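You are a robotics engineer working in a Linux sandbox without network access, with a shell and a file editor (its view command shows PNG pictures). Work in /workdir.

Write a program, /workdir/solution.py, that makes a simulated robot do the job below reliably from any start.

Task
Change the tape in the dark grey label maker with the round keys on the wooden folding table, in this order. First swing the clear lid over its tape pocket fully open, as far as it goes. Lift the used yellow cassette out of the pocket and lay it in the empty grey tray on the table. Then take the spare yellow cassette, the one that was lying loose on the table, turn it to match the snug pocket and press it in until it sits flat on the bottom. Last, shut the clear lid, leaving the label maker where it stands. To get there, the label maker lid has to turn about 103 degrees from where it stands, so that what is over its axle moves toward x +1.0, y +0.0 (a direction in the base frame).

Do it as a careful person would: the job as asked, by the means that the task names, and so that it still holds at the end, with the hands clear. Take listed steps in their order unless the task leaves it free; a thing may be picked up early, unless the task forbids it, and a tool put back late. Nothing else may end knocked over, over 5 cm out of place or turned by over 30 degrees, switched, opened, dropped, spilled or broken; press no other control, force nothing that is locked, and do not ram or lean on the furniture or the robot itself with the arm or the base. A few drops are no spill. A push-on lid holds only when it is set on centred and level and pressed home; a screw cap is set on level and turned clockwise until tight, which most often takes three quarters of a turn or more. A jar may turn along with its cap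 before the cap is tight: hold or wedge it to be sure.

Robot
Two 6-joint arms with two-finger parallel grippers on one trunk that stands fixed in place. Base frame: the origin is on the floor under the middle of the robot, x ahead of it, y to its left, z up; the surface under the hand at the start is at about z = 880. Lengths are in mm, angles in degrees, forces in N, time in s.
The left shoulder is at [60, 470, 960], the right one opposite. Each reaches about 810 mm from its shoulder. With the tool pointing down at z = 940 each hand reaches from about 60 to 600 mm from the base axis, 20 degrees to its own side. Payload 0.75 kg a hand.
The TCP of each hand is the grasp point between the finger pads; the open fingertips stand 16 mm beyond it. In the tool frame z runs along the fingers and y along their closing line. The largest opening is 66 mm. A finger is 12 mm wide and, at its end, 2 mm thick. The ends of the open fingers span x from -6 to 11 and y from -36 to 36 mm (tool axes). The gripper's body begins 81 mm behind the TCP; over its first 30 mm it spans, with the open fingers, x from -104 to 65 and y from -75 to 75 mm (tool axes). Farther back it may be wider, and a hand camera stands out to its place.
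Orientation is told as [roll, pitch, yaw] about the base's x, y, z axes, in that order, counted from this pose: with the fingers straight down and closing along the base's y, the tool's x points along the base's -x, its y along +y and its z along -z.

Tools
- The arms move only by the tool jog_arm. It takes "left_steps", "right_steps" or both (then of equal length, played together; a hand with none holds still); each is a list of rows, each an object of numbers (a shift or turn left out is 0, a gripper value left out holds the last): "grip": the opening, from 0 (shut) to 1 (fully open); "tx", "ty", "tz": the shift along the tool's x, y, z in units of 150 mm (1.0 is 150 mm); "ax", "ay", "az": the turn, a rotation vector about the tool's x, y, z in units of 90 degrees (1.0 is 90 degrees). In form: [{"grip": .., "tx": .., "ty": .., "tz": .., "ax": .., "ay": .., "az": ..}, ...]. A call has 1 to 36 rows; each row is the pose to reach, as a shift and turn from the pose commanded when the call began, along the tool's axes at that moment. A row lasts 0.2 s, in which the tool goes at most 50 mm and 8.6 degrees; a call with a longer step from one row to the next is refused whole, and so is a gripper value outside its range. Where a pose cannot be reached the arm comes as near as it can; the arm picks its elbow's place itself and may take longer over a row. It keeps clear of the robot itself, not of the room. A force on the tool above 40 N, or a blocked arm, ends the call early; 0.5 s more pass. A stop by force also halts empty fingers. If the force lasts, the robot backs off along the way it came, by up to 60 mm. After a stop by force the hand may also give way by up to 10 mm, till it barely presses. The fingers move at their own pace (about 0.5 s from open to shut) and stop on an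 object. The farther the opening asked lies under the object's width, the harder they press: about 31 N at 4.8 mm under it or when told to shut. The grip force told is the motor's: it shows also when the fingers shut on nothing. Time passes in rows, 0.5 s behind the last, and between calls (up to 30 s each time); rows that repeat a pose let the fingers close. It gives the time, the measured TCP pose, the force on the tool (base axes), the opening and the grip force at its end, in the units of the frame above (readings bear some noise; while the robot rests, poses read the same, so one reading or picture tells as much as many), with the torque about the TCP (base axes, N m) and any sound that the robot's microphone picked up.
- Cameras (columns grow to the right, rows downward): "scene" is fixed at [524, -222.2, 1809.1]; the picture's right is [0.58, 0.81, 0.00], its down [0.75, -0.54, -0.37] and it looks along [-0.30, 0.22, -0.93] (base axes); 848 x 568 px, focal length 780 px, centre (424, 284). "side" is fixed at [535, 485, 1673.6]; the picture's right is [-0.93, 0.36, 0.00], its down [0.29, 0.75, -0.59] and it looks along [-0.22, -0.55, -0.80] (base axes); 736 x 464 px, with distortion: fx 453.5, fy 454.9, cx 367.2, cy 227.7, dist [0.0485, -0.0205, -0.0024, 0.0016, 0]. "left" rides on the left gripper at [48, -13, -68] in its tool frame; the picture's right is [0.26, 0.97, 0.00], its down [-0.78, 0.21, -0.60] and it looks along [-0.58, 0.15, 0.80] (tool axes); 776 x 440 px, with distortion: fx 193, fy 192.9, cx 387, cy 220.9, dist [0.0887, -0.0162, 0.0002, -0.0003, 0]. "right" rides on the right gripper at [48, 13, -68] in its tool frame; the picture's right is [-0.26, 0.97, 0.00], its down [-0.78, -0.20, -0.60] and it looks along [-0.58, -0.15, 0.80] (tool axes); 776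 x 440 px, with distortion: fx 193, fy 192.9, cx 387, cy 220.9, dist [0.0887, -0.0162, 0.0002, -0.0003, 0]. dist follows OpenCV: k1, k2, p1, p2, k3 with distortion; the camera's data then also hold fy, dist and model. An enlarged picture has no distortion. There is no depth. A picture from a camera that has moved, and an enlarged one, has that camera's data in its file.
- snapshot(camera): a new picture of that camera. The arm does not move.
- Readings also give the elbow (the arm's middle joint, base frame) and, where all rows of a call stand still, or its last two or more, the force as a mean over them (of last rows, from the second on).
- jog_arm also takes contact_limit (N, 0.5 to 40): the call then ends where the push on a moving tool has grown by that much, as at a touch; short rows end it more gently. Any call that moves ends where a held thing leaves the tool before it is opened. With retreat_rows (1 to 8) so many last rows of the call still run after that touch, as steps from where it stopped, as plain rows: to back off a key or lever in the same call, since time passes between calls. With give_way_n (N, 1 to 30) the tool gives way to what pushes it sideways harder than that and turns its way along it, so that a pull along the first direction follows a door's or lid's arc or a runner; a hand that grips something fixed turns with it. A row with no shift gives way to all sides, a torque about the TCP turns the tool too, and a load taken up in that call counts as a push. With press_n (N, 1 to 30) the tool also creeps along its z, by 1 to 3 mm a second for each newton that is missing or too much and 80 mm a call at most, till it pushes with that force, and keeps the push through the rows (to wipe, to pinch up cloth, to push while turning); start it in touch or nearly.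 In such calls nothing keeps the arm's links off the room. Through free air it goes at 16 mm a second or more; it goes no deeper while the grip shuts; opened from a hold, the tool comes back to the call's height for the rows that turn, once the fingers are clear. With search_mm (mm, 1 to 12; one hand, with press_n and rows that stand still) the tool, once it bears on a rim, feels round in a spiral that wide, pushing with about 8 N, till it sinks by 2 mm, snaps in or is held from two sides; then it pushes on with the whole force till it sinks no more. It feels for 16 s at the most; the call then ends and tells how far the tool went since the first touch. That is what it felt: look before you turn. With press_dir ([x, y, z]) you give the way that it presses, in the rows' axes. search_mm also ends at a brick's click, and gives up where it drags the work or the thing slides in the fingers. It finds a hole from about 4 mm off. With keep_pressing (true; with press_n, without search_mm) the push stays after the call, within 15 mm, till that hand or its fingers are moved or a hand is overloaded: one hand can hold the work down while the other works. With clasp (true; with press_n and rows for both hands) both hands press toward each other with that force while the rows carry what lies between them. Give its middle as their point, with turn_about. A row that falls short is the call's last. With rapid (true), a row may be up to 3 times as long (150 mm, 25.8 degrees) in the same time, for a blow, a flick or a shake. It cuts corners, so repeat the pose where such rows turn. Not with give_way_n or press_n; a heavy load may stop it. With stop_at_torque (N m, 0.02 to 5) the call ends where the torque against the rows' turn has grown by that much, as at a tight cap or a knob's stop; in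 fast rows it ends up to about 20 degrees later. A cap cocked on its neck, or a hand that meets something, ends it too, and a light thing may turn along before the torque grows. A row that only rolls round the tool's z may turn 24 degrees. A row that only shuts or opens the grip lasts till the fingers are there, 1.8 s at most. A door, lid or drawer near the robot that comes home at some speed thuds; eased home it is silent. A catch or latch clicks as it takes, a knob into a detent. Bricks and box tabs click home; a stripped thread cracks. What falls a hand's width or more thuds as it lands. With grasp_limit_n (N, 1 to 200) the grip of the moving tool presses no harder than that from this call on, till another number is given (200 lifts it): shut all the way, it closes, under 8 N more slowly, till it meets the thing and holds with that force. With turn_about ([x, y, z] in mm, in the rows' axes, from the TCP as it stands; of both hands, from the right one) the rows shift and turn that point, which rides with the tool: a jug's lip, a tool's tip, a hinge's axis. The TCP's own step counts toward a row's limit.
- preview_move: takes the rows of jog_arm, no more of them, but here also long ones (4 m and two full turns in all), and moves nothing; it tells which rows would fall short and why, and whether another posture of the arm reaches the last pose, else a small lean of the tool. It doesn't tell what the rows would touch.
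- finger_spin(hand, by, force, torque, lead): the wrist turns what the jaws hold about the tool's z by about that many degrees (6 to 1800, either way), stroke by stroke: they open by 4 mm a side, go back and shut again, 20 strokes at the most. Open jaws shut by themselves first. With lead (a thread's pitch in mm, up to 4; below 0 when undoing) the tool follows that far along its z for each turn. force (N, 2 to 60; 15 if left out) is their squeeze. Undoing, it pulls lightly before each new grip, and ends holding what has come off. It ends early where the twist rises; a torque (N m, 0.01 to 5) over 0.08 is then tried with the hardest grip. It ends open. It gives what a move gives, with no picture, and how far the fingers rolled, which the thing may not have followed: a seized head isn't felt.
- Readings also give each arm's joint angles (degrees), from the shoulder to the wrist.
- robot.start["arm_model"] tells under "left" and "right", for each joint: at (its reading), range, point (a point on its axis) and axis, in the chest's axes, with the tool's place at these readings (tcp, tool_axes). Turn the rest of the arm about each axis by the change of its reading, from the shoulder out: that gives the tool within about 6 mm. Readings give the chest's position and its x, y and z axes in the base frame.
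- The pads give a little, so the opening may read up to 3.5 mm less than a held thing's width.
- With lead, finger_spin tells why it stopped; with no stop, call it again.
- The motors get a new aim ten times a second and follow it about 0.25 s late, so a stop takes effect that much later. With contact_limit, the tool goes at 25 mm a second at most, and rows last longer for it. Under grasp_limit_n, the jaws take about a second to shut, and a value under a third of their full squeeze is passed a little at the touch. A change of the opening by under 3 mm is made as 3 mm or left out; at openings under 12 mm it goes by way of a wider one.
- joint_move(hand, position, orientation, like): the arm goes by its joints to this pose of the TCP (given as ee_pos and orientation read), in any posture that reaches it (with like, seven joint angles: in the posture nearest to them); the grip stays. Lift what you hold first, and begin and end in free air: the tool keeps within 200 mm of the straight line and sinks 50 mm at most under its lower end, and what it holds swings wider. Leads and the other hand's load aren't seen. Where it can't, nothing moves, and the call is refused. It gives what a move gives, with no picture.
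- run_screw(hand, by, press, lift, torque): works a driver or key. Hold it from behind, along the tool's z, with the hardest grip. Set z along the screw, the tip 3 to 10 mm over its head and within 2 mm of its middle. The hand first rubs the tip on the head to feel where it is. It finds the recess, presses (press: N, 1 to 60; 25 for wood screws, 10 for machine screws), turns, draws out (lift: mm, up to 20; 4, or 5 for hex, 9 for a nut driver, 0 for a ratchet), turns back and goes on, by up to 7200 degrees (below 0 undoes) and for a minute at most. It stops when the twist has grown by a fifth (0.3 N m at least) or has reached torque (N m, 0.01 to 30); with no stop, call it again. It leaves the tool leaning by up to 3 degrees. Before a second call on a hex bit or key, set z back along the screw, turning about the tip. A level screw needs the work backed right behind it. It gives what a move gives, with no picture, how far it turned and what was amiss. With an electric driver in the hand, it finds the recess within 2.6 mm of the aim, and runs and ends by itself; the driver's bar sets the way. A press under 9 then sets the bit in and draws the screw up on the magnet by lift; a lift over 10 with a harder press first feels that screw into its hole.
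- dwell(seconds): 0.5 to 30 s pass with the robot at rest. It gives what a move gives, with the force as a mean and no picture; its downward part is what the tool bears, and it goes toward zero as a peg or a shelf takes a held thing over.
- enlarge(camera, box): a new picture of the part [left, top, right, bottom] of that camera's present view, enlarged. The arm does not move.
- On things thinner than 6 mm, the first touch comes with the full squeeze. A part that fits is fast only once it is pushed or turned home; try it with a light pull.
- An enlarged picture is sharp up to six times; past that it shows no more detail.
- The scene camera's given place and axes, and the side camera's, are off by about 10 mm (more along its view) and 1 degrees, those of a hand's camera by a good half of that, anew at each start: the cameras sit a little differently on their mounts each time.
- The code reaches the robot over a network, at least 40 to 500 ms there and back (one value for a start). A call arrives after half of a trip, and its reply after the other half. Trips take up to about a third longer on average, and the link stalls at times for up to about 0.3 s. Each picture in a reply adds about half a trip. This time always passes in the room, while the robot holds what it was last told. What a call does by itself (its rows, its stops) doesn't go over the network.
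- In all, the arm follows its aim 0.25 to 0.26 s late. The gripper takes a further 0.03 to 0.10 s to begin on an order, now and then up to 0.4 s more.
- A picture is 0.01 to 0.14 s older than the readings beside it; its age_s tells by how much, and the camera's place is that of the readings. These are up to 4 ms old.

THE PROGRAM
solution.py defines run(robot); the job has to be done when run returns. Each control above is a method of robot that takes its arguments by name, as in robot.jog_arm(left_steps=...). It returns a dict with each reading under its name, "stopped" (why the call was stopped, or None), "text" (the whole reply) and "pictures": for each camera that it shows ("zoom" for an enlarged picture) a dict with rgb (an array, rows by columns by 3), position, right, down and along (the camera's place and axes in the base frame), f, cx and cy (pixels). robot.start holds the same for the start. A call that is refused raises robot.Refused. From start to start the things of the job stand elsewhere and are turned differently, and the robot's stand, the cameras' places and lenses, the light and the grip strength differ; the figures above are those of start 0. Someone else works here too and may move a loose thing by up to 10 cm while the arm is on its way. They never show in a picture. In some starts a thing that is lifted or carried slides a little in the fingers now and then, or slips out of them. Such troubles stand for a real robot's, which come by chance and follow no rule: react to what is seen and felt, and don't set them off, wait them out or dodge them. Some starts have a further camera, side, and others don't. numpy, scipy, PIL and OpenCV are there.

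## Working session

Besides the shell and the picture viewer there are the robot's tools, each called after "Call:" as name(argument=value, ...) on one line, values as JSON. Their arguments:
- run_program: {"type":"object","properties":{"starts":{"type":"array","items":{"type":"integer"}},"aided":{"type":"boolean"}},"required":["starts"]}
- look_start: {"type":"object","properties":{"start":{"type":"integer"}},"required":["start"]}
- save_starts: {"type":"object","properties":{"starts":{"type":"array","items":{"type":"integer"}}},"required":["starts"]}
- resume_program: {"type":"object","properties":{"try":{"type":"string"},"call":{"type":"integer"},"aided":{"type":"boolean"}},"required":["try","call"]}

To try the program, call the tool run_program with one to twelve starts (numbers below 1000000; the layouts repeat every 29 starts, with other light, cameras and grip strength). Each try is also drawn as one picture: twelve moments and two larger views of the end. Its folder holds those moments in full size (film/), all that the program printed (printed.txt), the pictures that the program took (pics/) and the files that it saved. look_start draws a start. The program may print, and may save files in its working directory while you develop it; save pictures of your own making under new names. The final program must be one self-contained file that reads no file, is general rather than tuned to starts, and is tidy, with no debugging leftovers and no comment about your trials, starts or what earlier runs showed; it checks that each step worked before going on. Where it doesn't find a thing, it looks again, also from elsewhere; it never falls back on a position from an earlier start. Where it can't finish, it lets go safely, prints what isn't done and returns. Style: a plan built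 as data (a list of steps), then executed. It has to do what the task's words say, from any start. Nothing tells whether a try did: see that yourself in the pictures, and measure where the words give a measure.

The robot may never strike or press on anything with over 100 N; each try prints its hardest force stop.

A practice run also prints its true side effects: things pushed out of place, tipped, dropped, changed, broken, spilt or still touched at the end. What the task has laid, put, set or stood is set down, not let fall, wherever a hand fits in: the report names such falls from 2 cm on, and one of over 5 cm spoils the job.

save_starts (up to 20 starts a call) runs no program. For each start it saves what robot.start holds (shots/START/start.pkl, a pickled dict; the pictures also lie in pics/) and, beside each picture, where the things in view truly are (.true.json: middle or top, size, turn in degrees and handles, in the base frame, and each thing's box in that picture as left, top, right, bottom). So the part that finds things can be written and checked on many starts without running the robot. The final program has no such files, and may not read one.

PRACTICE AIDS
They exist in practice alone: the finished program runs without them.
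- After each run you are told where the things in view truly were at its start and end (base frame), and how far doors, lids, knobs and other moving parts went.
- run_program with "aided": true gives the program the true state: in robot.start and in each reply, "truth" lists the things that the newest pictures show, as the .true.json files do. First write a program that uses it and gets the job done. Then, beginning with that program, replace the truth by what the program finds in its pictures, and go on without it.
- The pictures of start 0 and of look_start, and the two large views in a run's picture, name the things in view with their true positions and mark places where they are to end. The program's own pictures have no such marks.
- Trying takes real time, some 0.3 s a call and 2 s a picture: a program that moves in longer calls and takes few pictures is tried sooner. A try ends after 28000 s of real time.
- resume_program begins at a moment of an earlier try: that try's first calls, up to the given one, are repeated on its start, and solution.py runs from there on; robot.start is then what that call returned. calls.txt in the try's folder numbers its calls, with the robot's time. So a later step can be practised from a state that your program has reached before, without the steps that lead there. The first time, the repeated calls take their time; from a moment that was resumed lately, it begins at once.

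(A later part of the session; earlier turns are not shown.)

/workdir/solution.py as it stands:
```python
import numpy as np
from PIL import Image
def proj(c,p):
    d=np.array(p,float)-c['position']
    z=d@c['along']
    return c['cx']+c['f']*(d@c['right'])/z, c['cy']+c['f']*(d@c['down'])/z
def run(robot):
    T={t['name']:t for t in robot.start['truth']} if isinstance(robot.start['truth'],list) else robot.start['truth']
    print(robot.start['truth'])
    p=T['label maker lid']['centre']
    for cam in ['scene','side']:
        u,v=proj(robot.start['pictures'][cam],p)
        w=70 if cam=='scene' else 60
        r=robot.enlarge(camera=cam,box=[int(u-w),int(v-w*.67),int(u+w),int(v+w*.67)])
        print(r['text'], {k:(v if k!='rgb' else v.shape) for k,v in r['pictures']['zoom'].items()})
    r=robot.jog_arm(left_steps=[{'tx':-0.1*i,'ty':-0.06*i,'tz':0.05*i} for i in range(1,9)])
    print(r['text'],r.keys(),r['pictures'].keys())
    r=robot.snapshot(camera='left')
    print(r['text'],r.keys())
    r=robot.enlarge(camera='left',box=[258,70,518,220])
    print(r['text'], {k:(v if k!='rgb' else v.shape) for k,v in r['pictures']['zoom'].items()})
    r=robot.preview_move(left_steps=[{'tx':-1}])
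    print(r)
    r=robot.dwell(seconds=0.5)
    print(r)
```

Call:
run_program(starts=[0], aided=true)

```text
start 0: the program ran to its end; ended at 6 s after 7 calls; force stops 0; side effects: none; picture: runs/002_start0/film.png
truly, at the start (base frame, mm): label maker lid middle [458.0, 100.0, 925.0], turned to -0.0 degrees (shut 0.0, open 105.0); label tape cassette middle [460.0, 100.0, 905.0], turned -90.0 degrees; odds and ends tray middle [311.0, -193.0, 895.0], turned -128.0 degrees; spare tape cassette middle [398.0, 282.0, 889.0], turned -17.0 degrees; label maker tape bay top [460.0, 100.0, 896.0], turned -90.0 degrees; label maker power key middle [322.0, 135.0, 923.0], slid to -0.0 (shut 0.0, open 4.0); label maker socks key middle [357.0, 140.0, 923.0], slid to -0.0 (shut 0.0, open 4.0); label maker towels key middle [357.0, 100.0, 923.0], slid to -0.0 (shut 0.0, open 4.0); label maker print key middle [322.0, 65.0, 923.0], slid to -0.0 (shut 0.0, open 4.0); label maker sheets key middle [357.0, 60.0, 923.0], slid to -0.0 (shut 0.0, open 4.0); label maker middle [400.0, 60.0, 900.0], turned -90.0 degrees; stain brush middle [520.0, 290.0, 897.0], turned -80.0 degrees; label maker cord middle [610.0, 112.0, 890.0]; sponge middle [520.0, 420.0, 896.0]; label maker plug middle [640.0, 225.0, 894.0], turned 0.0 degrees; brass door key middle [635.0, 295.0, 881.0], turned -70.0 degrees
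truly, at the end (base frame, mm): label maker lid middle [458.0, 100.0, 925.0], turned to -0.0 degrees (shut 0.0, open 105.0); label tape cassette middle [460.0, 100.0, 905.0], turned -90.0 degrees; odds and ends tray middle [311.0, -193.0, 895.0], turned -128.0 degrees; spare tape cassette middle [398.0, 282.0, 889.0], turned -17.0 degrees; label maker tape bay top [460.0, 100.0, 896.0], turned -90.0 degrees; label maker towels key middle [357.0, 100.0, 923.0], slid to -0.0 (shut 0.0, open 4.0); label maker socks key middle [357.0, 140.0, 923.0], slid to -0.0 (shut 0.0, open 4.0); label maker sheets key middle [357.0, 60.0, 923.0], slid to -0.0 (shut 0.0, open 4.0); label maker middle [400.0, 60.0, 900.0], turned -90.0 degrees; label maker power key middle [322.0, 135.0, 923.0], slid to -0.0 (shut 0.0, open 4.0); label maker print key middle [322.0, 65.0, 923.0], slid to -0.0 (shut 0.0, open 4.0); label maker cord middle [610.0, 112.0, 890.0]; stain brush middle [520.0, 290.0, 897.0], turned -80.0 degrees; label maker plug middle [640.0, 225.0, 894.0], turned 0.0 degrees; brass door key middle [635.0, 295.0, 881.0], turned -70.0 degrees; sponge middle [520.0, 420.0, 896.0]
truly, parts that move: label maker lid turns from 0 (shut) to 105 (open) degrees: -0 at the start, -0 to -0 on the way, -0 at the end; label maker power key slides from 0 (shut) to 4 (open) mm: -0 at the start, -0 to -0 on the way, -0 at the end; label maker socks key slides from 0 (shut) to 4 (open) mm: -0 at the start, -0 to -0 on the way, -0 at the end; label maker towels key slides from 0 (shut) to 4 (open) mm: -0 at the start, -0 to -0 on the way, -0 at the end; label maker print key slides from 0 (shut) to 4 (open) mm: -0 at the start, -0 to -0 on the way, -0 at the end; label maker sheets key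 slides from 0 (shut) to 4 (open) mm: -0 at the start, -0 to -0 on the way, -0 at the end
'pivot': [502.0, 100.0, 925.0], 'now': -0.0, 'shut_open': [0.0, 105.0]}, {'name': 'label tape cassette', 'centre': [460.0, 100.0, 905.0], 'size': [60.0, 44.0, 18.0], 'yaw': -90.0, 'tilt': 0, 'foot_top_z': [896.0, 914.0]}, {'name': 'odds and ends tray', 'centre': [311.0, -193.0, 895.0], 'size': [180.0, 120.0, 30.0], 'yaw': -128.0, 'tilt': 0, 'foot_top_z': [880.0, 910.0]}, {'name': 'spare tape cassette', 'centre': [398.0, 282.0, 889.0], 'size': [60.0, 44.0, 18.0], 'yaw': -17.0, 'tilt': 0, 'foot_top_z': [880.0, 898.0]}, {'name': 'label maker tape bay', 'top': [460.0, 100.0, 896.0], 'size': [120.0, 64.0], 'yaw': -90.0}, {'name': 'label maker towels key', 'centre': [357.0, 100.0, 923.0], 'handles': [[357.0, 100.0, 926.0]], 'moves': 'slides', 'axis': [0.0, 0.0, -1.0], 'now': -0.0, 'shut_open': [0.0, 4.0]}, {'name': 'label maker socks key', 'centre': [357.0, 140.0, 923.0], 'handles': [[357.0, 140.0, 926.0]], 'moves': 'slides', 'axis': [0.0, 0.0, -1.0], 'now': -0.0, 'shut_open': [0.0, 4.0]}, {'name': 'label maker sheets key', 'centre': [357.0, 60.0, 923.0], 'handles': [[357.0, 60.0, 926.0]], 'moves': 'slides', 'axis': [0.0, 0.0, -1.0], 'now': -0.0, 'shut_open': [0.0, 4.0]}, {'name': 'label maker', 'centre': [400.0, 60.0, 900.0], 'size': [220.0, 200.0, 40.0], 'yaw': -90.0, 'tilt': 0, 'foot_top_z': [880.0, 920.0]}, {'name': 'label maker power key', 'centre': [322.0, 135.0, 923.0], 'handles': [[322.0, 135.0, 926.0]], 'moves': 'slides', 'axis': [0.0, 0.0, -1.0], 'now': -0.0, 'shut_open': [0.0, 4.0]}, {'name': 'label maker print key', 'centre': [322.0, 65.0, 923.0], 'handles': [[322.0, 65.0, 926.0]], 'moves': 'slides', 'axis': [0.0, 0.0, -1.0], 'now': -0.0, 'shut_open': [0.0, 4.0]}, {'name': 'label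 maker cord', 'centre': [610.0, 112.0, 890.0], 'corners': [[640.0, 202.0, 898.0], [504.0, 140.0, 889.0], [614.0, 62.0, 886.0], [659.0, 84.0, 889.0]], 'top_z': 899.0}, {'name': 'stain brush', 'centre': [520.0, 290.0, 897.0], 'size': [95.0, 36.0, 34.0], 'yaw': -80.0, 'tilt': 0, 'foot_top_z': [880.0, 914.0]}, {'name': 'label maker plug', 'centre': [640.0, 225.0, 894.0], 'size': [28.0, 44.0, 28.0], 'yaw': 0.0, 'tilt': 0, 'foot_top_z': [880.0, 908.0]}, {'name': 'brass door key', 'centre': [635.0, 295.0, 881.0], 'size': [55.0, 24.0, 3.0], 'yaw': -70.0, 'tilt': 0, 'foot_top_z': [880.0, 883.0]}, {'name': 'sponge', 'centre': [520.0, 420.0, 896.0], 'corners': [[550.0, 465.0, 883.0], [490.0, 465.0, 883.0], [490.0, 375.0, 909.0], [550.0, 375.0, 883.0]], 'top_z': 912.0}], 'pictures': {}}
```

```bash
cd /workdir; ls -R runs/002_start0; cat runs/002_start0/calls.txt; cut -c1-900 runs/002_start0/printed.txt | tail -n +2
```

```text
runs/002_start0:
calls.txt
film
film.png
pics
printed.txt
solution.py

runs/002_start0/film:
00_0s.png
01_0s.png
02_0s.png
03_6s.png
04_6s.png
05_6s.png
06_6s.png
07_6s.png
08_6s.png
09_6s.png
10_6s.png
11_6s.png

runs/002_start0/pics:
000_left.json
000_left.png
000_right.json
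000_right.png
000_scene.json
000_scene.png
000_side.json
000_side.png
001_zoom.json
001_zoom.png
002_zoom.json
002_zoom.png
004_left.json
004_left.png
005_zoom.json
005_zoom.png
1 0.2 s enlarge
2 0.8 s enlarge
3 3.4 s jog_arm
4 3.8 s snapshot
5 4.3 s enlarge
6 4.9 s preview_move
7 6.3 s dwell
6.04 times; it has an f, cx and cy of its own {'position': array([ 524. , -222.2, 1809.1]), 'right': array([0.5847, 0.8112, 0.    ]), 'down': array([ 0.7521, -0.5421, -0.3748]), 'along': array([-0.3041,  0.2192, -0.9271]), 'f': 4714.9, 'cx': -724.1, 'cy': -265.9, 'age_s': 0.113, 'rgb': (568, 848, 3)}
5.71 times; it has an f, cx and cy of its own {'position': array([ 535. ,  485. , 1673.6]), 'right': array([-0.9315,  0.3638,  0.    ]), 'down': array([ 0.2924,  0.7487, -0.595 ]), 'along': array([-0.2165, -0.5542, -0.8037]), 'f': 2590.8, 'cx': 585.7, 'cy': -184.0, 'age_s': 0.117, 'rgb': (461, 736, 3)}
clock: 3.4
left_ee_pos: [422.7, 106.5, 1038.6]
left_orientation: [0.4, 0.6, -0.1]
left_ft_force: [-23.2, 20.7, -13.7]
left_moment: [-0.27, -0.16, 0.0]
left_width: 65.9
left_finger_force: 0.1
left_joint angles: [45.0, 36.0, 0.0, 40.4, 0.2, 104.4, 44.9]
left_elbow: [219.1, 311.1, 1167.9]
right_ee_pos: [288.0, -35.7, 1096.8]
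right_orientation: [-0.7, 0.2, 0.1]
right_ft_force: [1.8, 3.7, 2.9]
right_moment: [-0.1, 0.11, 0.07]
right_width: 65.9
right_finger_force: 0.1
right_joint angles: [62.3, 34.8, 0.0, 30.7, -0.1, 115.2, 62.2]
right_elbow: [161.9, -275.0, 1172.1]
left joints allow a turn about the tool's z of: [220.0, -130.0]
chest position: [0.0, -0.2, 960.0]
chest axes: [[1.0, 0.0, 0.0], [0.0, 1.0, 0.0], [0.0, 0.0, 1.0]] dict_keys(['stopped', 'text', 'clock', 'left_ee_pos', 'left_orientation', 'left_ft_force', 'left_moment', 'left_width', 'left_finger_force', 'left_joint angles', 'left_elbow', 'right_ee_pos', 'right_orientation', 'right_ft_force', 'right_moment', 'right_width', 'right_finger_force', 'right_joint angles', 'right_elbow', "left joints allow a turn about the tool's z of", 'chest position', 'chest axes', 'truth', 'pictures']) dict_keys([])
taken dict_keys(['stopped', 'text', 'taken', 'truth', 'pictures'])
3.08 times; it has an f, cx and cy of its own {'position': array([ 376.7,   92.8, 1107.5]), 'right': array([-0.253 ,  0.9674,  0.0078]), 'down': array([0.7818, 0.1997, 0.5906]), 'along': array([ 0.5698,  0.1556, -0.8069]), 'f': 594.3, 'cx': 384.9, 'cy': 445.2, 'age_s': 0.088, 'rgb': (443, 776, 3)}
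{'stopped': None, 'text': 'left hand would fall short: row 1 (row 1: the arm is stretched; short by 121.0 mm and 0.0 degrees; no clear posture reaches the last pose from here)', 'left hand would fall short': 'row 1 (row 1: the arm is stretched; short by 121.0 mm and 0.0 degrees; no clear posture reaches the last pose from here)', 'truth': [{'name': 'label maker lid', 'centre': [458.0, 100.0, 925.0], 'handles': [[432.0, 100.0, 945.0]], 'moves': 'turns', 'axis': [0.0, 1.0, 0.0], 'pivot': [502.0, 100.0, 925.0], 'now': -0.0, 'shut_open': [0.0, 105.0]}, {'name': 'label tape cassette', 'centre': [460.0, 100.0, 905.0], 'size': [60.0, 44.0, 18.0], 'yaw': -90.0, 'tilt': 0, 'foot_top_z': [896.0, 914.0]}, {'name': 'odds and ends tray', 'centre': [311.0, -193.0, 895.0], 'size': [180.0, 120.0, 30.0], 'yaw': -128.0, 'tilt': 0, 'foot_top_z': [880.0, 910.0]}, {'name': 'spare tape cassette', 'centre': [3
{'stopped': None, 'text': 'clock: 6.3\nleft_ee_pos: [423.6, 106.0, 1038.9]\nleft_orientation: [0.3, 0.5, -0.1]\nleft_ft_force: [-19.5, 19.8, -10.3]\nleft_mean force: [-20.52, 19.48, -11.63]\nleft_moment: [-0.28, -0.18, 0.03]\nleft_width: 65.9\nleft_finger_force: 0.0\nleft_joint angles: [45.0, 36.2, 0.0, 39.9, 0.2, 104.5, 44.9]\nleft_elbow: [218.9, 311.0, 1167.0]\nright_ee_pos: [287.9, -35.7, 1096.7]\nright_orientation: [-0.7, 0.2, 0.1]\nright_ft_force: [3.4, 5.9, 4.3]\nright_mean force: [3.59, 6.22, 4.83]\nright_moment: [-0.15, 0.16, 0.01]\nright_width: 65.9\nright_finger_force: 0.0\nright_joint angles: [62.4, 34.8, 0.0, 30.8, -0.1, 115.2, 62.2]\nright_elbow: [161.9, -275.0, 1172.1]\nchest position: [0.0, -0.2, 960.0]\nchest axes: [[1.0, 0.0, 0.0], [0.0, 1.0, 0.0], [0.0, 0.0, 1.0]]', 'clock': 6.3, 'left_ee_pos': [423.6, 106.0, 1038.9], 'left_orientation': [0.3, 0.5, -0.1], 'left_ft_force
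```

View /workdir/runs/002_start0/pics/001_zoom.png

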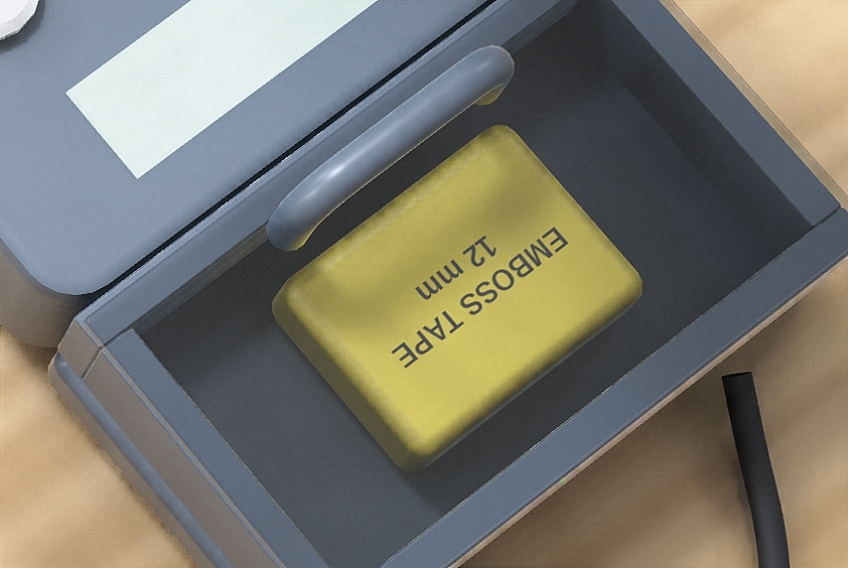

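View /workdir/runs/002_start0/pics/002_zoom.png

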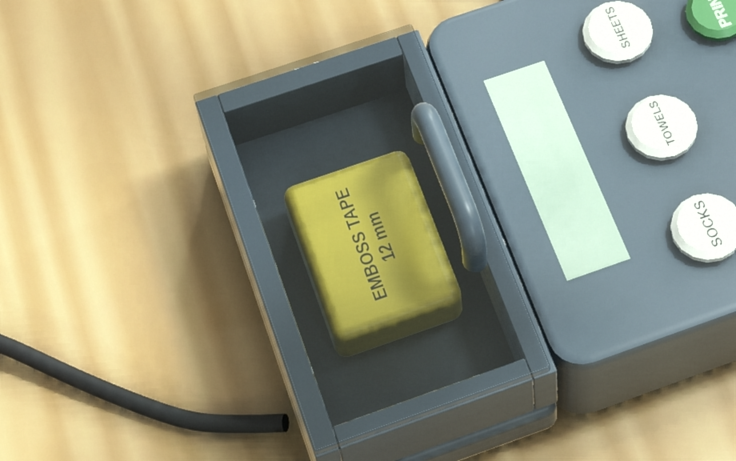

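View /workdir/runs/002_start0/pics/004_left.png

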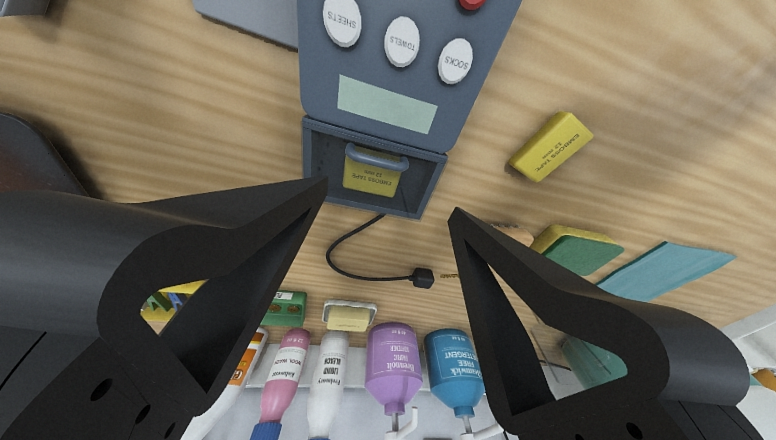

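View /workdir/runs/002_start0/pics/005_zoom.png

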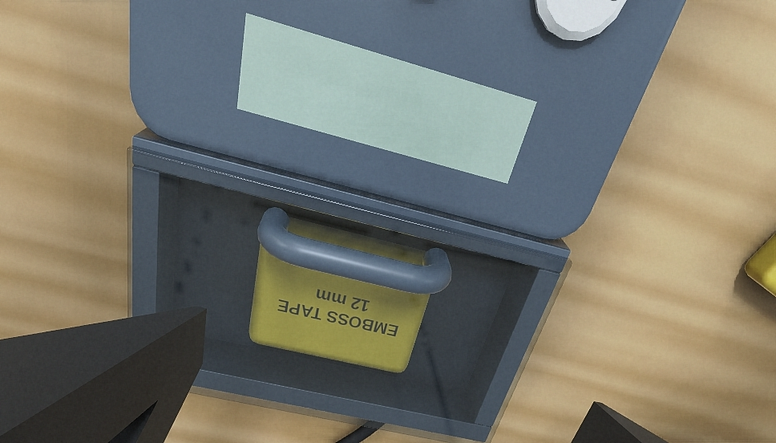

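View /workdir/runs/002_start0/film.png

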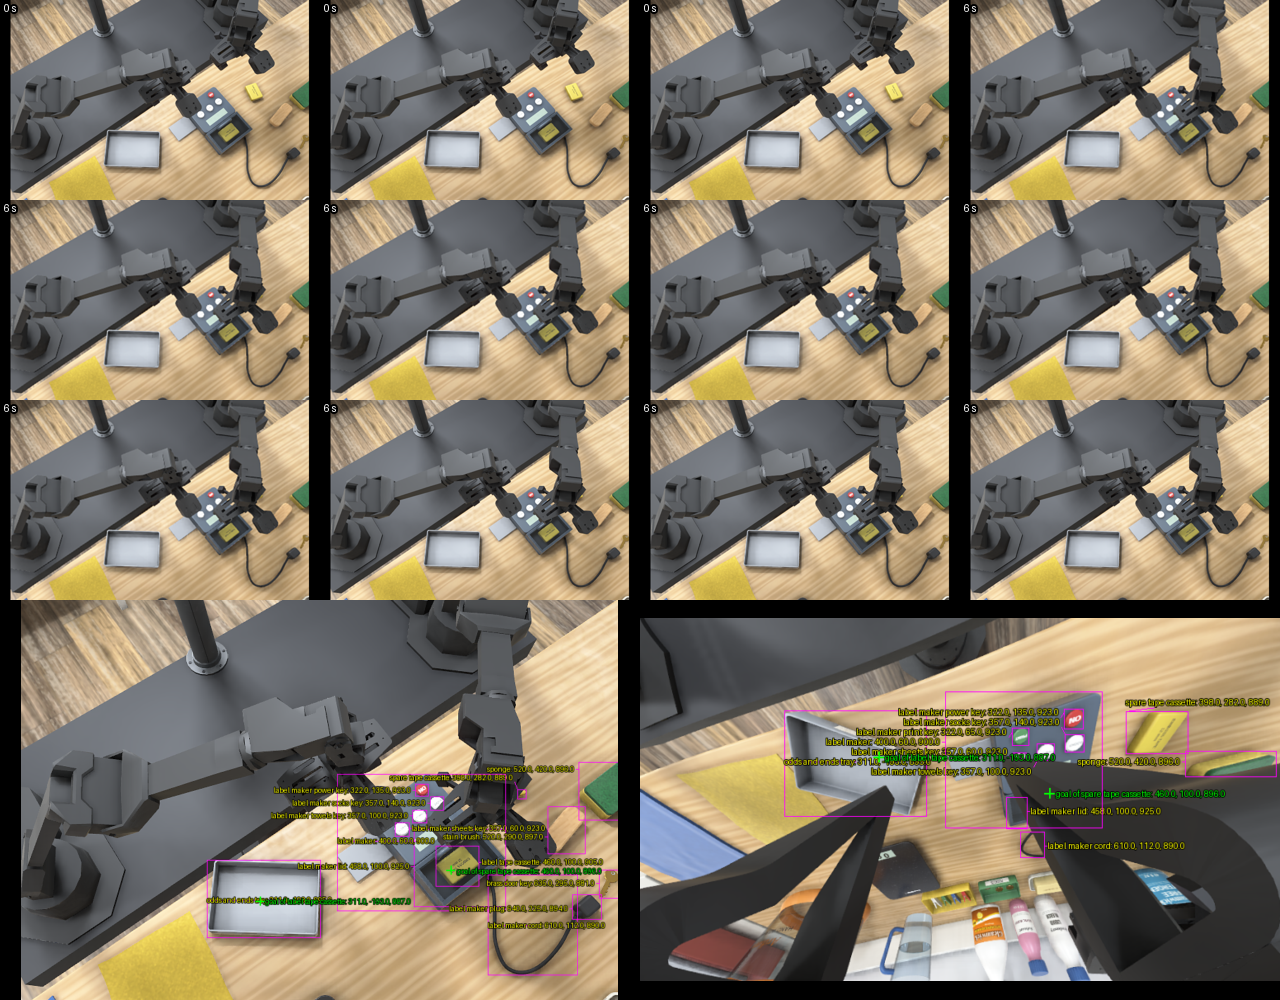

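```bash
mkdir -p /workdir/dev && cd /workdir/dev
cat > base.py <<'E'
import numpy as np, pickle, cv2
from scipy.spatial.transform import Rotation as Ro
DOWN=np.diag([-1.,1,-1])
def rot(v): return Ro.from_rotvec(np.radians(v)).as_matrix()
def rvec(R): return np.degrees(Ro.from_matrix(R).as_rotvec())
def ori(rpy): return Ro.from_euler('xyz',rpy,degrees=True).as_matrix()@DOWN
def rpy(R): return Ro.from_matrix(R@DOWN).as_euler('xyz',degrees=True)
def A(*a): return np.array(a,float)
np.set_printoptions(precision=1,suppress=True,linewidth=200)
class Dev:
    def __init__(s,robot):
        s.r=robot; s.last=dict(robot.start); s.log=[]
        s.cmd={h:s.pose(h) for h in('left','right')}
        s.grip={'left':1.,'right':1.}
        s.T={}
        s.note(robot.start,'start')
    def note(s,r,tag):
        for t in r.get('truth',[]) or []: s.T[t['name']]=t
        s.last.update({k:v for k,v in r.items() if k!='pictures'})
        s.log.append(dict(tag=tag,read={k:v for k,v in s.last.items() if k not in('pictures','text')},pics=r.get('pictures',{}),cmd=dict(s.cmd),T=dict(s.T)))
    def save(s): pickle.dump(s.log,open('log.pkl','wb'))
    def pose(s,h): return np.array(s.last[h+'_ee_pos'],float),ori(s.last[h+'_orientation'])
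    def rows(s,h,path,grip=None,step=30,turn=6,hold=0):
        p0,R0=s.cmd[h]; rows=[]; pa,Ra=p0,R0
        for p,R in path:
            v=rvec(Ra.T@R); n=max(1,int(np.ceil(max(np.linalg.norm(p-pa)/step,np.linalg.norm(v)/turn))))
            for i in range(1,n+1): rows.append((pa+(p-pa)*i/n,Ra@rot(v*i/n)))
            pa,Ra=p,R
        return rows+[rows[-1]]*hold
    def go(s,h,p,R=None,tag='',**k): return s.path(h,[(np.array(p,float),s.cmd[h][1] if R is None else R)],tag=tag,**k)
    def path(s,h,path,grip=None,step=30,turn=6,hold=0,tag='',quiet=False,**k):
        rows=s.rows(h,path,step=step,turn=turn,hold=hold)
        if grip is not None: s.grip[h]=grip
        while rows:
            part,rows=rows[:36],rows[36:]
            p0,R0=s.cmd[h]; st=[]
            for p,R in part:
                t=R0.T@(p-p0)/150; a=rvec(R0.T@R)/90
                st.append(dict(grip=float(s.grip[h]),tx=t[0],ty=t[1],tz=t[2],ax=a[0],ay=a[1],az=a[2]))
            r=s.r.jog_arm(**{h+'_steps':st},**k)
            s.cmd[h]=part[-1]
            s.note(r,tag)
            if not quiet: s.show(h,tag,r)
            if r['stopped']:
                s.cmd[h]=s.pose(h); break
        return r
    def show(s,h,tag,r):
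        p,R=s.pose(h); c=s.cmd[h]
        extra={k:v for k,v in r.items() if not k.startswith(('left','right','chest')) and k not in('text','truth','pictures','clock','stopped')}
        print(f"{tag:8s}{h[0]} p{p} o{rpy(R)} e{p-c[0]} {rvec(R@c[1].T)} F{np.array(r[h+'_ft_force'])} w{r[h+'_width']} el{r[h+'_joint angles'][3]}",r['stopped'] or '',extra or '')
    def snap(s,cam,tag=''):
        r=s.r.snapshot(camera=cam); s.note(r,tag); return r['pictures'][cam]
    def zoom(s,cam,box,tag=''):
        r=s.r.enlarge(camera=cam,box=[int(b) for b in box]); s.note(r,tag+':'+cam); return r['pictures']['zoom']
    def zoom_at(s,cam,p,w,tag=''):
        c=s.r.start['pictures'][cam]; u,v=proj(c,p)[0]; H,W=c['rgb'].shape[:2]
        w=w*c['f']/np.linalg.norm(np.array(p)-c['position']); hh=w*H/W
        u=np.clip(u,w,W-w); v=np.clip(v,hh,H-hh)
        return s.zoom(cam,[u-w,v-hh,u+w,v+hh],tag)
def proj(c,P):
    d=np.atleast_2d(np.array(P,float))-c['position']
    z=d@c['along']; x=d@c['right']/z; y=d@c['down']/z
    if 'dist' in c:
        k1,k2,p1,p2,k3=c['dist']; r=x*x+y*y; g=1+k1*r+k2*r*r+k3*r**3
        x,y=x*g+2*p1*x*y+p2*(r+2*x*x),y*g+p1*(r+2*y*y)+2*p2*x*y
    return np.c_[c['cx']+c['f']*x,c['cy']+c.get('fy',c['f'])*y]
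E
cat > e1.py <<'E'
def run(robot):
    d=Dev(robot)
    B=np.array(d.T['label maker tape bay']['top']); B[2]=0
    d.go('right',[250,-250,1100],ori([0,0,0]),'park')
    d.snap('scene','sc')
    d.zoom_at('scene',B+[-60,0,920],170,'maker')
    d.zoom_at('side',B+[-60,0,920],190,'maker')
    for g in (1,.6,.3,0,1):
        d.go('left',d.cmd['left'][0],grip=g,hold=3,tag='grip')
        d.snap('left','fing'); d.zoom('left',[258,120,518,267],'fingz')
    for off,o in [((-90,0,1020),(0,0,0)),((-60,30,1000),(0,-10,-20)),((-60,0,1020),(0,-30,0)),((-40,0,990),(0,-30,0)),((-30,0,970),(0,-30,0)),((-20,70,990),(0,-20,-60)),((-30,40,990),(0,-30,-90)),((-80,60,1020),(0,-10,30))]:
        d.go('left',B+off,ori(o),tag='look',hold=2)
        d.snap('left','look'); d.zoom('left',[128,0,648,295],'lookz')
        if o[2] in(-90,30) or off[2]==970:
            p=d.pose('left')[0]
            d.zoom_at('side',p+[-10,0,60],200,'hand'); d.zoom_at('scene',p+[-10,0,60],200,'hand')
    d.go('left',[300,120,1080],ori([-70,0,0]),'show')
    d.go('right',[300,-130,1080],ori([70,0,0]),'show')
    d.snap('right','other'); d.zoom_at('scene',[300,170,1100],200,'hand'); d.zoom_at('side',[300,170,1100],200,'hand')
    d.go('left',[300,120,1080],ori([-70,0,0])@rot([0,0,90]),'show')
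    d.snap('right','other'); d.zoom_at('scene',[300,170,1100],200,'hand'); d.zoom_at('side',[300,170,1100],200,'hand')
    d.save()
E
cat base.py e1.py > ../solution.py
```

```text
(no output)
```

Call:
run_program(starts=[0], aided=true)

```text
start 0: the program ran to its end; ended at 67 s after 58 calls; force stops 0; side effects: none; picture: runs/003_start0/film.png
truly, at the start (base frame, mm): label maker lid middle [458.0, 100.0, 925.0], turned to -0.0 degrees (shut 0.0, open 105.0); label tape cassette middle [460.0, 100.0, 905.0], turned -90.0 degrees; odds and ends tray middle [311.0, -193.0, 895.0], turned -128.0 degrees; spare tape cassette middle [398.0, 282.0, 889.0], turned -17.0 degrees; label maker tape bay top [460.0, 100.0, 896.0], turned -90.0 degrees; label maker power key middle [322.0, 135.0, 923.0], slid to -0.0 (shut 0.0, open 4.0); label maker socks key middle [357.0, 140.0, 923.0], slid to -0.0 (shut 0.0, open 4.0); label maker towels key middle [357.0, 100.0, 923.0], slid to -0.0 (shut 0.0, open 4.0); label maker print key middle [322.0, 65.0, 923.0], slid to -0.0 (shut 0.0, open 4.0); label maker sheets key middle [357.0, 60.0, 923.0], slid to -0.0 (shut 0.0, open 4.0); label maker middle [400.0, 60.0, 900.0], turned -90.0 degrees; stain brush middle [520.0, 290.0, 897.0], turned -80.0 degrees; label maker cord middle [610.0, 112.0, 890.0]; sponge middle [520.0, 420.0, 896.0]; label maker plug middle [640.0, 225.0, 894.0], turned 0.0 degrees; brass door key middle [635.0, 295.0, 881.0], turned -70.0 degrees
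truly, at the end (base frame, mm): label maker lid middle [458.0, 101.0, 925.0], turned to -0.0 degrees (shut 0.0, open 105.0); label tape cassette middle [460.0, 101.0, 905.0], turned -90.0 degrees; odds and ends tray middle [311.0, -193.0, 895.0], turned -128.0 degrees; spare tape cassette middle [398.0, 282.0, 889.0], turned -17.0 degrees; label maker tape bay top [460.0, 101.0, 896.0], turned -90.0 degrees; label maker power key middle [322.0, 135.0, 923.0], slid to -0.0 (shut 0.0, open 4.0); label maker print key middle [322.0, 65.0, 923.0], slid to -0.0 (shut 0.0, open 4.0); label maker towels key middle [357.0, 100.0, 923.0], slid to -0.0 (shut 0.0, open 4.0); label maker socks key middle [357.0, 140.0, 923.0], slid to -0.0 (shut 0.0, open 4.0); label maker sheets key middle [357.0, 60.0, 923.0], slid to -0.0 (shut 0.0, open 4.0); label maker middle [400.0, 61.0, 900.0], turned -90.0 degrees; stain brush middle [520.0, 290.0, 897.0], turned -80.0 degrees; yellow dishcloth middle [343.0, -402.0, 881.0], its own corners [[249.0, -308.0, 881.0], [236.0, -476.0, 881.0], [432.0, -492.0, 883.0], [446.0, -325.0, 881.0]], 100% lying open; kitchen scale tare button middle [514.0, -335.0, 899.0], slid to -0.0 (shut 0.0, open 2.0); label maker cord middle [610.0, 113.0, 890.0]; kitchen scale middle [600.0, -280.0, 889.0], turned -90.0 degrees
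truly, parts that move: label maker lid turns from 0 (shut) to 105 (open) degrees: -0 at the start, -0 to -0 on the way, -0 at the end; label maker power key slides from 0 (shut) to 4 (open) mm: -0 at the start, -0 to -0 on the way, -0 at the end; label maker socks key slides from 0 (shut) to 4 (open) mm: -0 at the start, -0 to -0 on the way, -0 at the end; label maker towels key slides from 0 (shut) to 4 (open) mm: -0 at the start, -0 to -0 on the way, -0 at the end; label maker print key slides from 0 (shut) to 4 (open) mm: -0 at the start, -0 to -0 on the way, -0 at the end; label maker sheets key slides from 0 (shut) to 4 (open) mm: -0 at the start, -0 to -0 on the way, -0 at the end; kitchen scale tare button slides from 0 (shut) to 2 (open) mm: -0 at the start, -0 to -0 on the way, -0 at the end
park    r p[ 249.2 -248.1 1098. ] o[-0.2  0.2 -0.1] e[-0.8  1.9 -2. ] [-0.2  0.2 -0.1] F[6.5 9.7 7.9] w65.9 el96.1  
grip    l p[ 306.1  177.5 1098.8] o[0.4 0.7 0. ] e[-0.3 -0.2  0.1] [-0.1  0.1  0. ] F[ 0.  -0.3  0.2] w65.9 el75.7  
grip    l p[ 306.4  177.8 1098.8] o[ 0.5  0.6 -0. ] e[0.  0.1 0.1] [0. 0. 0.] F[ 0.8  1.7 -1.3] w40.2 el75.7  
grip    l p[ 306.5  178.  1098.9] o[0.6 0.5 0. ] e[0.1 0.3 0.2] [ 0.1 -0.1 -0. ] F[-2.4  3.1 -2.7] w19.9 el75.6  
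grip    l p[ 306.1  177.7 1099. ] o[ 0.5  0.6 -0.1] e[-0.3  0.   0.3] [ 0.  -0.  -0.1] F[-0.1 -0.4 -0.4] w0.0 el75.6  
grip    l p[ 305.9  177.4 1099. ] o[ 0.4  0.7 -0.1] e[-0.5 -0.3  0.3] [-0.1  0.1 -0.1] F[-0.6 -0.5  0. ] w65.9 el75.6  
look    l p[ 368.4  102.5 1025.6] o[ 0.1  0.2 -0.2] e[-1.6  2.5  5.6] [ 0.1  0.2 -0.2] F[-14.8  18.8  -6.7] w65.9 el61.3  
look    l p[400.8 127.3 988.7] o[  0.6  -8.8 -19.9] e[  0.8  -2.7 -11.3] [1.  0.9 0.2] F[ 16.1 -17.1   4.3] w65.9 el76.6  
look    l p[ 401.5   97.9 1010.6] o[  0.9 -29.4  -0.6] e[ 1.5 -2.1 -9.4] [ 0.8  0.6 -0.2] F[ 10.2 -16.8   4.3] w65.9 el80.0  
look    l p[418.6  98.6 996.9] o[ -0.7 -30.3   0.1] e[-1.4 -1.4  6.9] [-0.6 -0.3 -0.3] F[ 1.  -2.9  7.7] w65.9 el81.1  
look    l p[429.5  98.9 977.7] o[ -0.7 -30.3   0.1] e[-0.5 -1.1  7.7] [-0.6 -0.3 -0.3] F[ 1.8 -3.8  6.9] w65.9 el81.8  
look    l p[438.6 169.9 977.9] o[ -1.  -18.8 -59.7] e[ -1.4  -0.1 -12.1] [ 0.6  1.4 -0. ] F[-2.4  1.6 -7.6] w65.9 el88.6  
look    l p[428.  140.9 991. ] o[ -0.2 -30.2 -90. ] e[-2.   0.9  1. ] [-0.2  0.2 -0.1] F[-17.2  10.   -5.6] w65.9 el86.7  
look    l p[ 379.7  161.5 1021.9] o[ -0.4 -10.   30.1] e[-0.3  1.5  1.9] [-0.3 -0.2  0. ] F[-12.2  14.9  -7.6] w65.9 el78.1  
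show    l p[ 301.1  119.3 1079.1] o[-69.9  -0.2  -0.1] e[ 1.1 -0.7 -0.9] [ 0.1 -0.2 -0.1] F[ 8.  -7.7  3.7] w65.9 el121.4  
show    r p[ 298.8 -132.2 1088.1] o[70.6 -0.9  0.1] e[-1.2 -2.2  8.1] [ 0.6 -0.9  0.1] F[ 2.6 -2.5  6.3] w65.9 el122.5  
show    l p[ 299.6  120.5 1077.7] o[ -1.3 -69.7 -89. ] e[-0.4  0.5 -2.3] [ 0.3  0.5 -0.2] F[ 3.9 -1.8 -1.7] w65.9 el121.7
```

```bash
cd /workdir; cat > dev/sheet.py <<'E'
import sys,glob,cv2,numpy as np
# usage: sheet.py run cols width n1 n2 ...
run,cols,w=sys.argv[1],int(sys.argv[2]),int(sys.argv[3])
ims=[]
for n in sys.argv[4:]:
    for f in sorted(glob.glob(f'{run}/pics/{int(n):03d}_*.png')):
        im=cv2.imread(f); h=int(w*.62)
        s=min(w/im.shape[1],h/im.shape[0]); im=cv2.resize(im,None,fx=s,fy=s,interpolation=cv2.INTER_AREA)
        c=np.zeros((h,w,3),np.uint8); c[:im.shape[0],:im.shape[1]]=im[:h,:w]
        cv2.putText(c,f.split('/')[-1][:-4],(4,16),0,.55,(0,0,255),2); ims.append(c)
while len(ims)%cols: ims.append(ims[0]*0)
cv2.imwrite('/tmp/sheet.png',np.vstack([np.hstack(ims[i:i+cols]) for i in range(0,len(ims),cols)]))
E
ls runs/003_start0 ; ls runs/003_start0/pics | grep png | tr '\n' ' '; python3 dev/sheet.py runs/003_start0 2 776 33 34 35 36 53 57
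```

```text
calls.txt
film
film.png
log.pkl
pics
printed.txt
solution.py
000_left.png 000_right.png 000_scene.png 000_side.png 002_scene.png 003_zoom.png 004_zoom.png 006_left.png 007_zoom.png 010_left.png 011_zoom.png 013_left.png 014_zoom.png 017_left.png 018_zoom.png 020_left.png 021_zoom.png 024_left.png 025_zoom.png 027_left.png 028_zoom.png 031_left.png 032_zoom.png 034_left.png 035_zoom.png 038_left.png 039_zoom.png 040_zoom.png 041_zoom.png 044_left.png 045_zoom.png 047_left.png 048_zoom.png 049_zoom.png 051_zoom.png 054_left.png 055_zoom.png 056_zoom.png 057_zoom.png 061_right.png 062_zoom.png 063_zoom.png 066_right.png 067_zoom.png 068_zoom.png 
```

View /tmp/sheet.png

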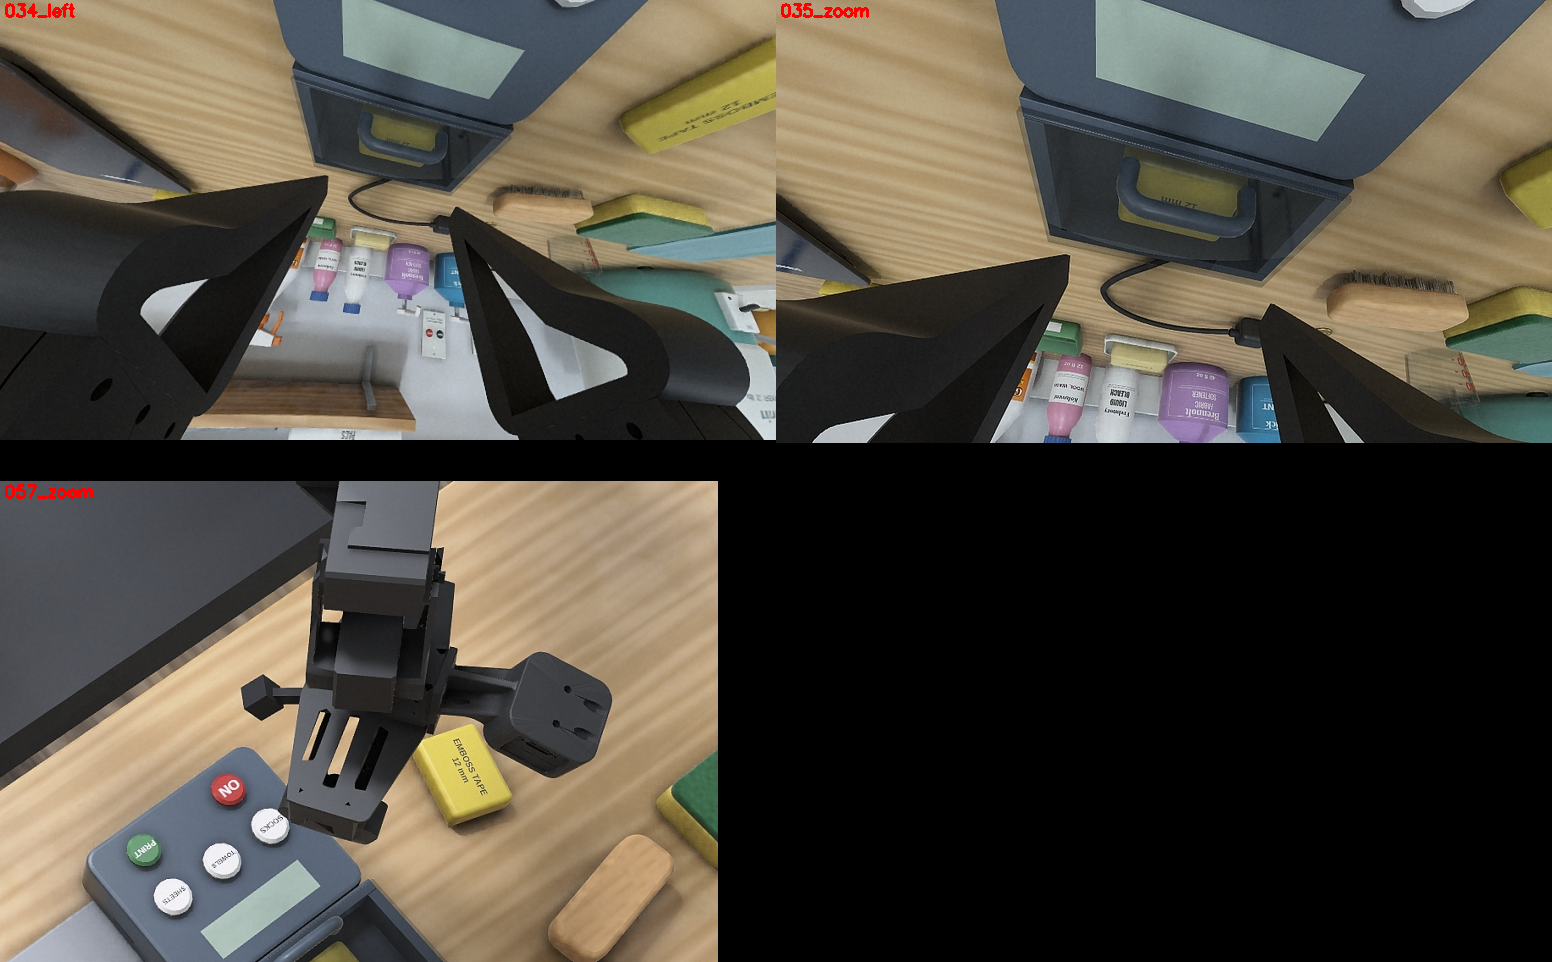

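```bash
cd /workdir; python3 dev/sheet.py runs/003_start0 2 776 61 66 62 67 63 68 40 49
python3 - <<'E'
import pickle
L=pickle.load(open('runs/003_start0/log.pkl','rb'))
for i,l in enumerate(L):
    print(i,l['tag'],l['T']['label maker']['centre'][1],end=' | ')
E
```

```text
0 start 60.0 | 1 park 60.0 | 2 sc 60.0 | 3 maker:scene 60.0 | 4 maker:side 60.0 | 5 grip 60.0 | 6 fing 60.0 | 7 fingz:left 60.0 | 8 grip 60.0 | 9 fing 60.0 | 10 fingz:left 60.0 | 11 grip 60.0 | 12 fing 60.0 | 13 fingz:left 60.0 | 14 grip 60.0 | 15 fing 60.0 | 16 fingz:left 60.0 | 17 grip 60.0 | 18 fing 60.0 | 19 fingz:left 60.0 | 20 look 60.0 | 21 look 60.0 | 22 lookz:left 60.0 | 23 look 60.0 | 24 look 60.0 | 25 lookz:left 60.0 | 26 look 60.0 | 27 look 60.0 | 28 lookz:left 60.0 | 29 look 60.0 | 30 look 60.0 | 31 lookz:left 60.0 | 32 look 60.0 | 33 look 60.0 | 34 lookz:left 60.0 | 35 hand:side 60.0 | 36 hand:scene 60.0 | 37 look 61.0 | 38 look 61.0 | 39 lookz:left 61.0 | 40 look 61.0 | 41 look 61.0 | 42 lookz:left 61.0 | 43 hand:side 61.0 | 44 hand:scene 61.0 | 45 look 61.0 | 46 look 61.0 | 47 lookz:left 61.0 | 48 hand:side 61.0 | 49 hand:scene 61.0 | 50 show 61.0 | 51 show 61.0 | 52 other 61.0 | 53 hand:scene 61.0 | 54 hand:side 61.0 | 55 show 61.0 | 56 other 61.0 | 57 hand:scene 61.0 | 58 hand:side 61.0 | 
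```

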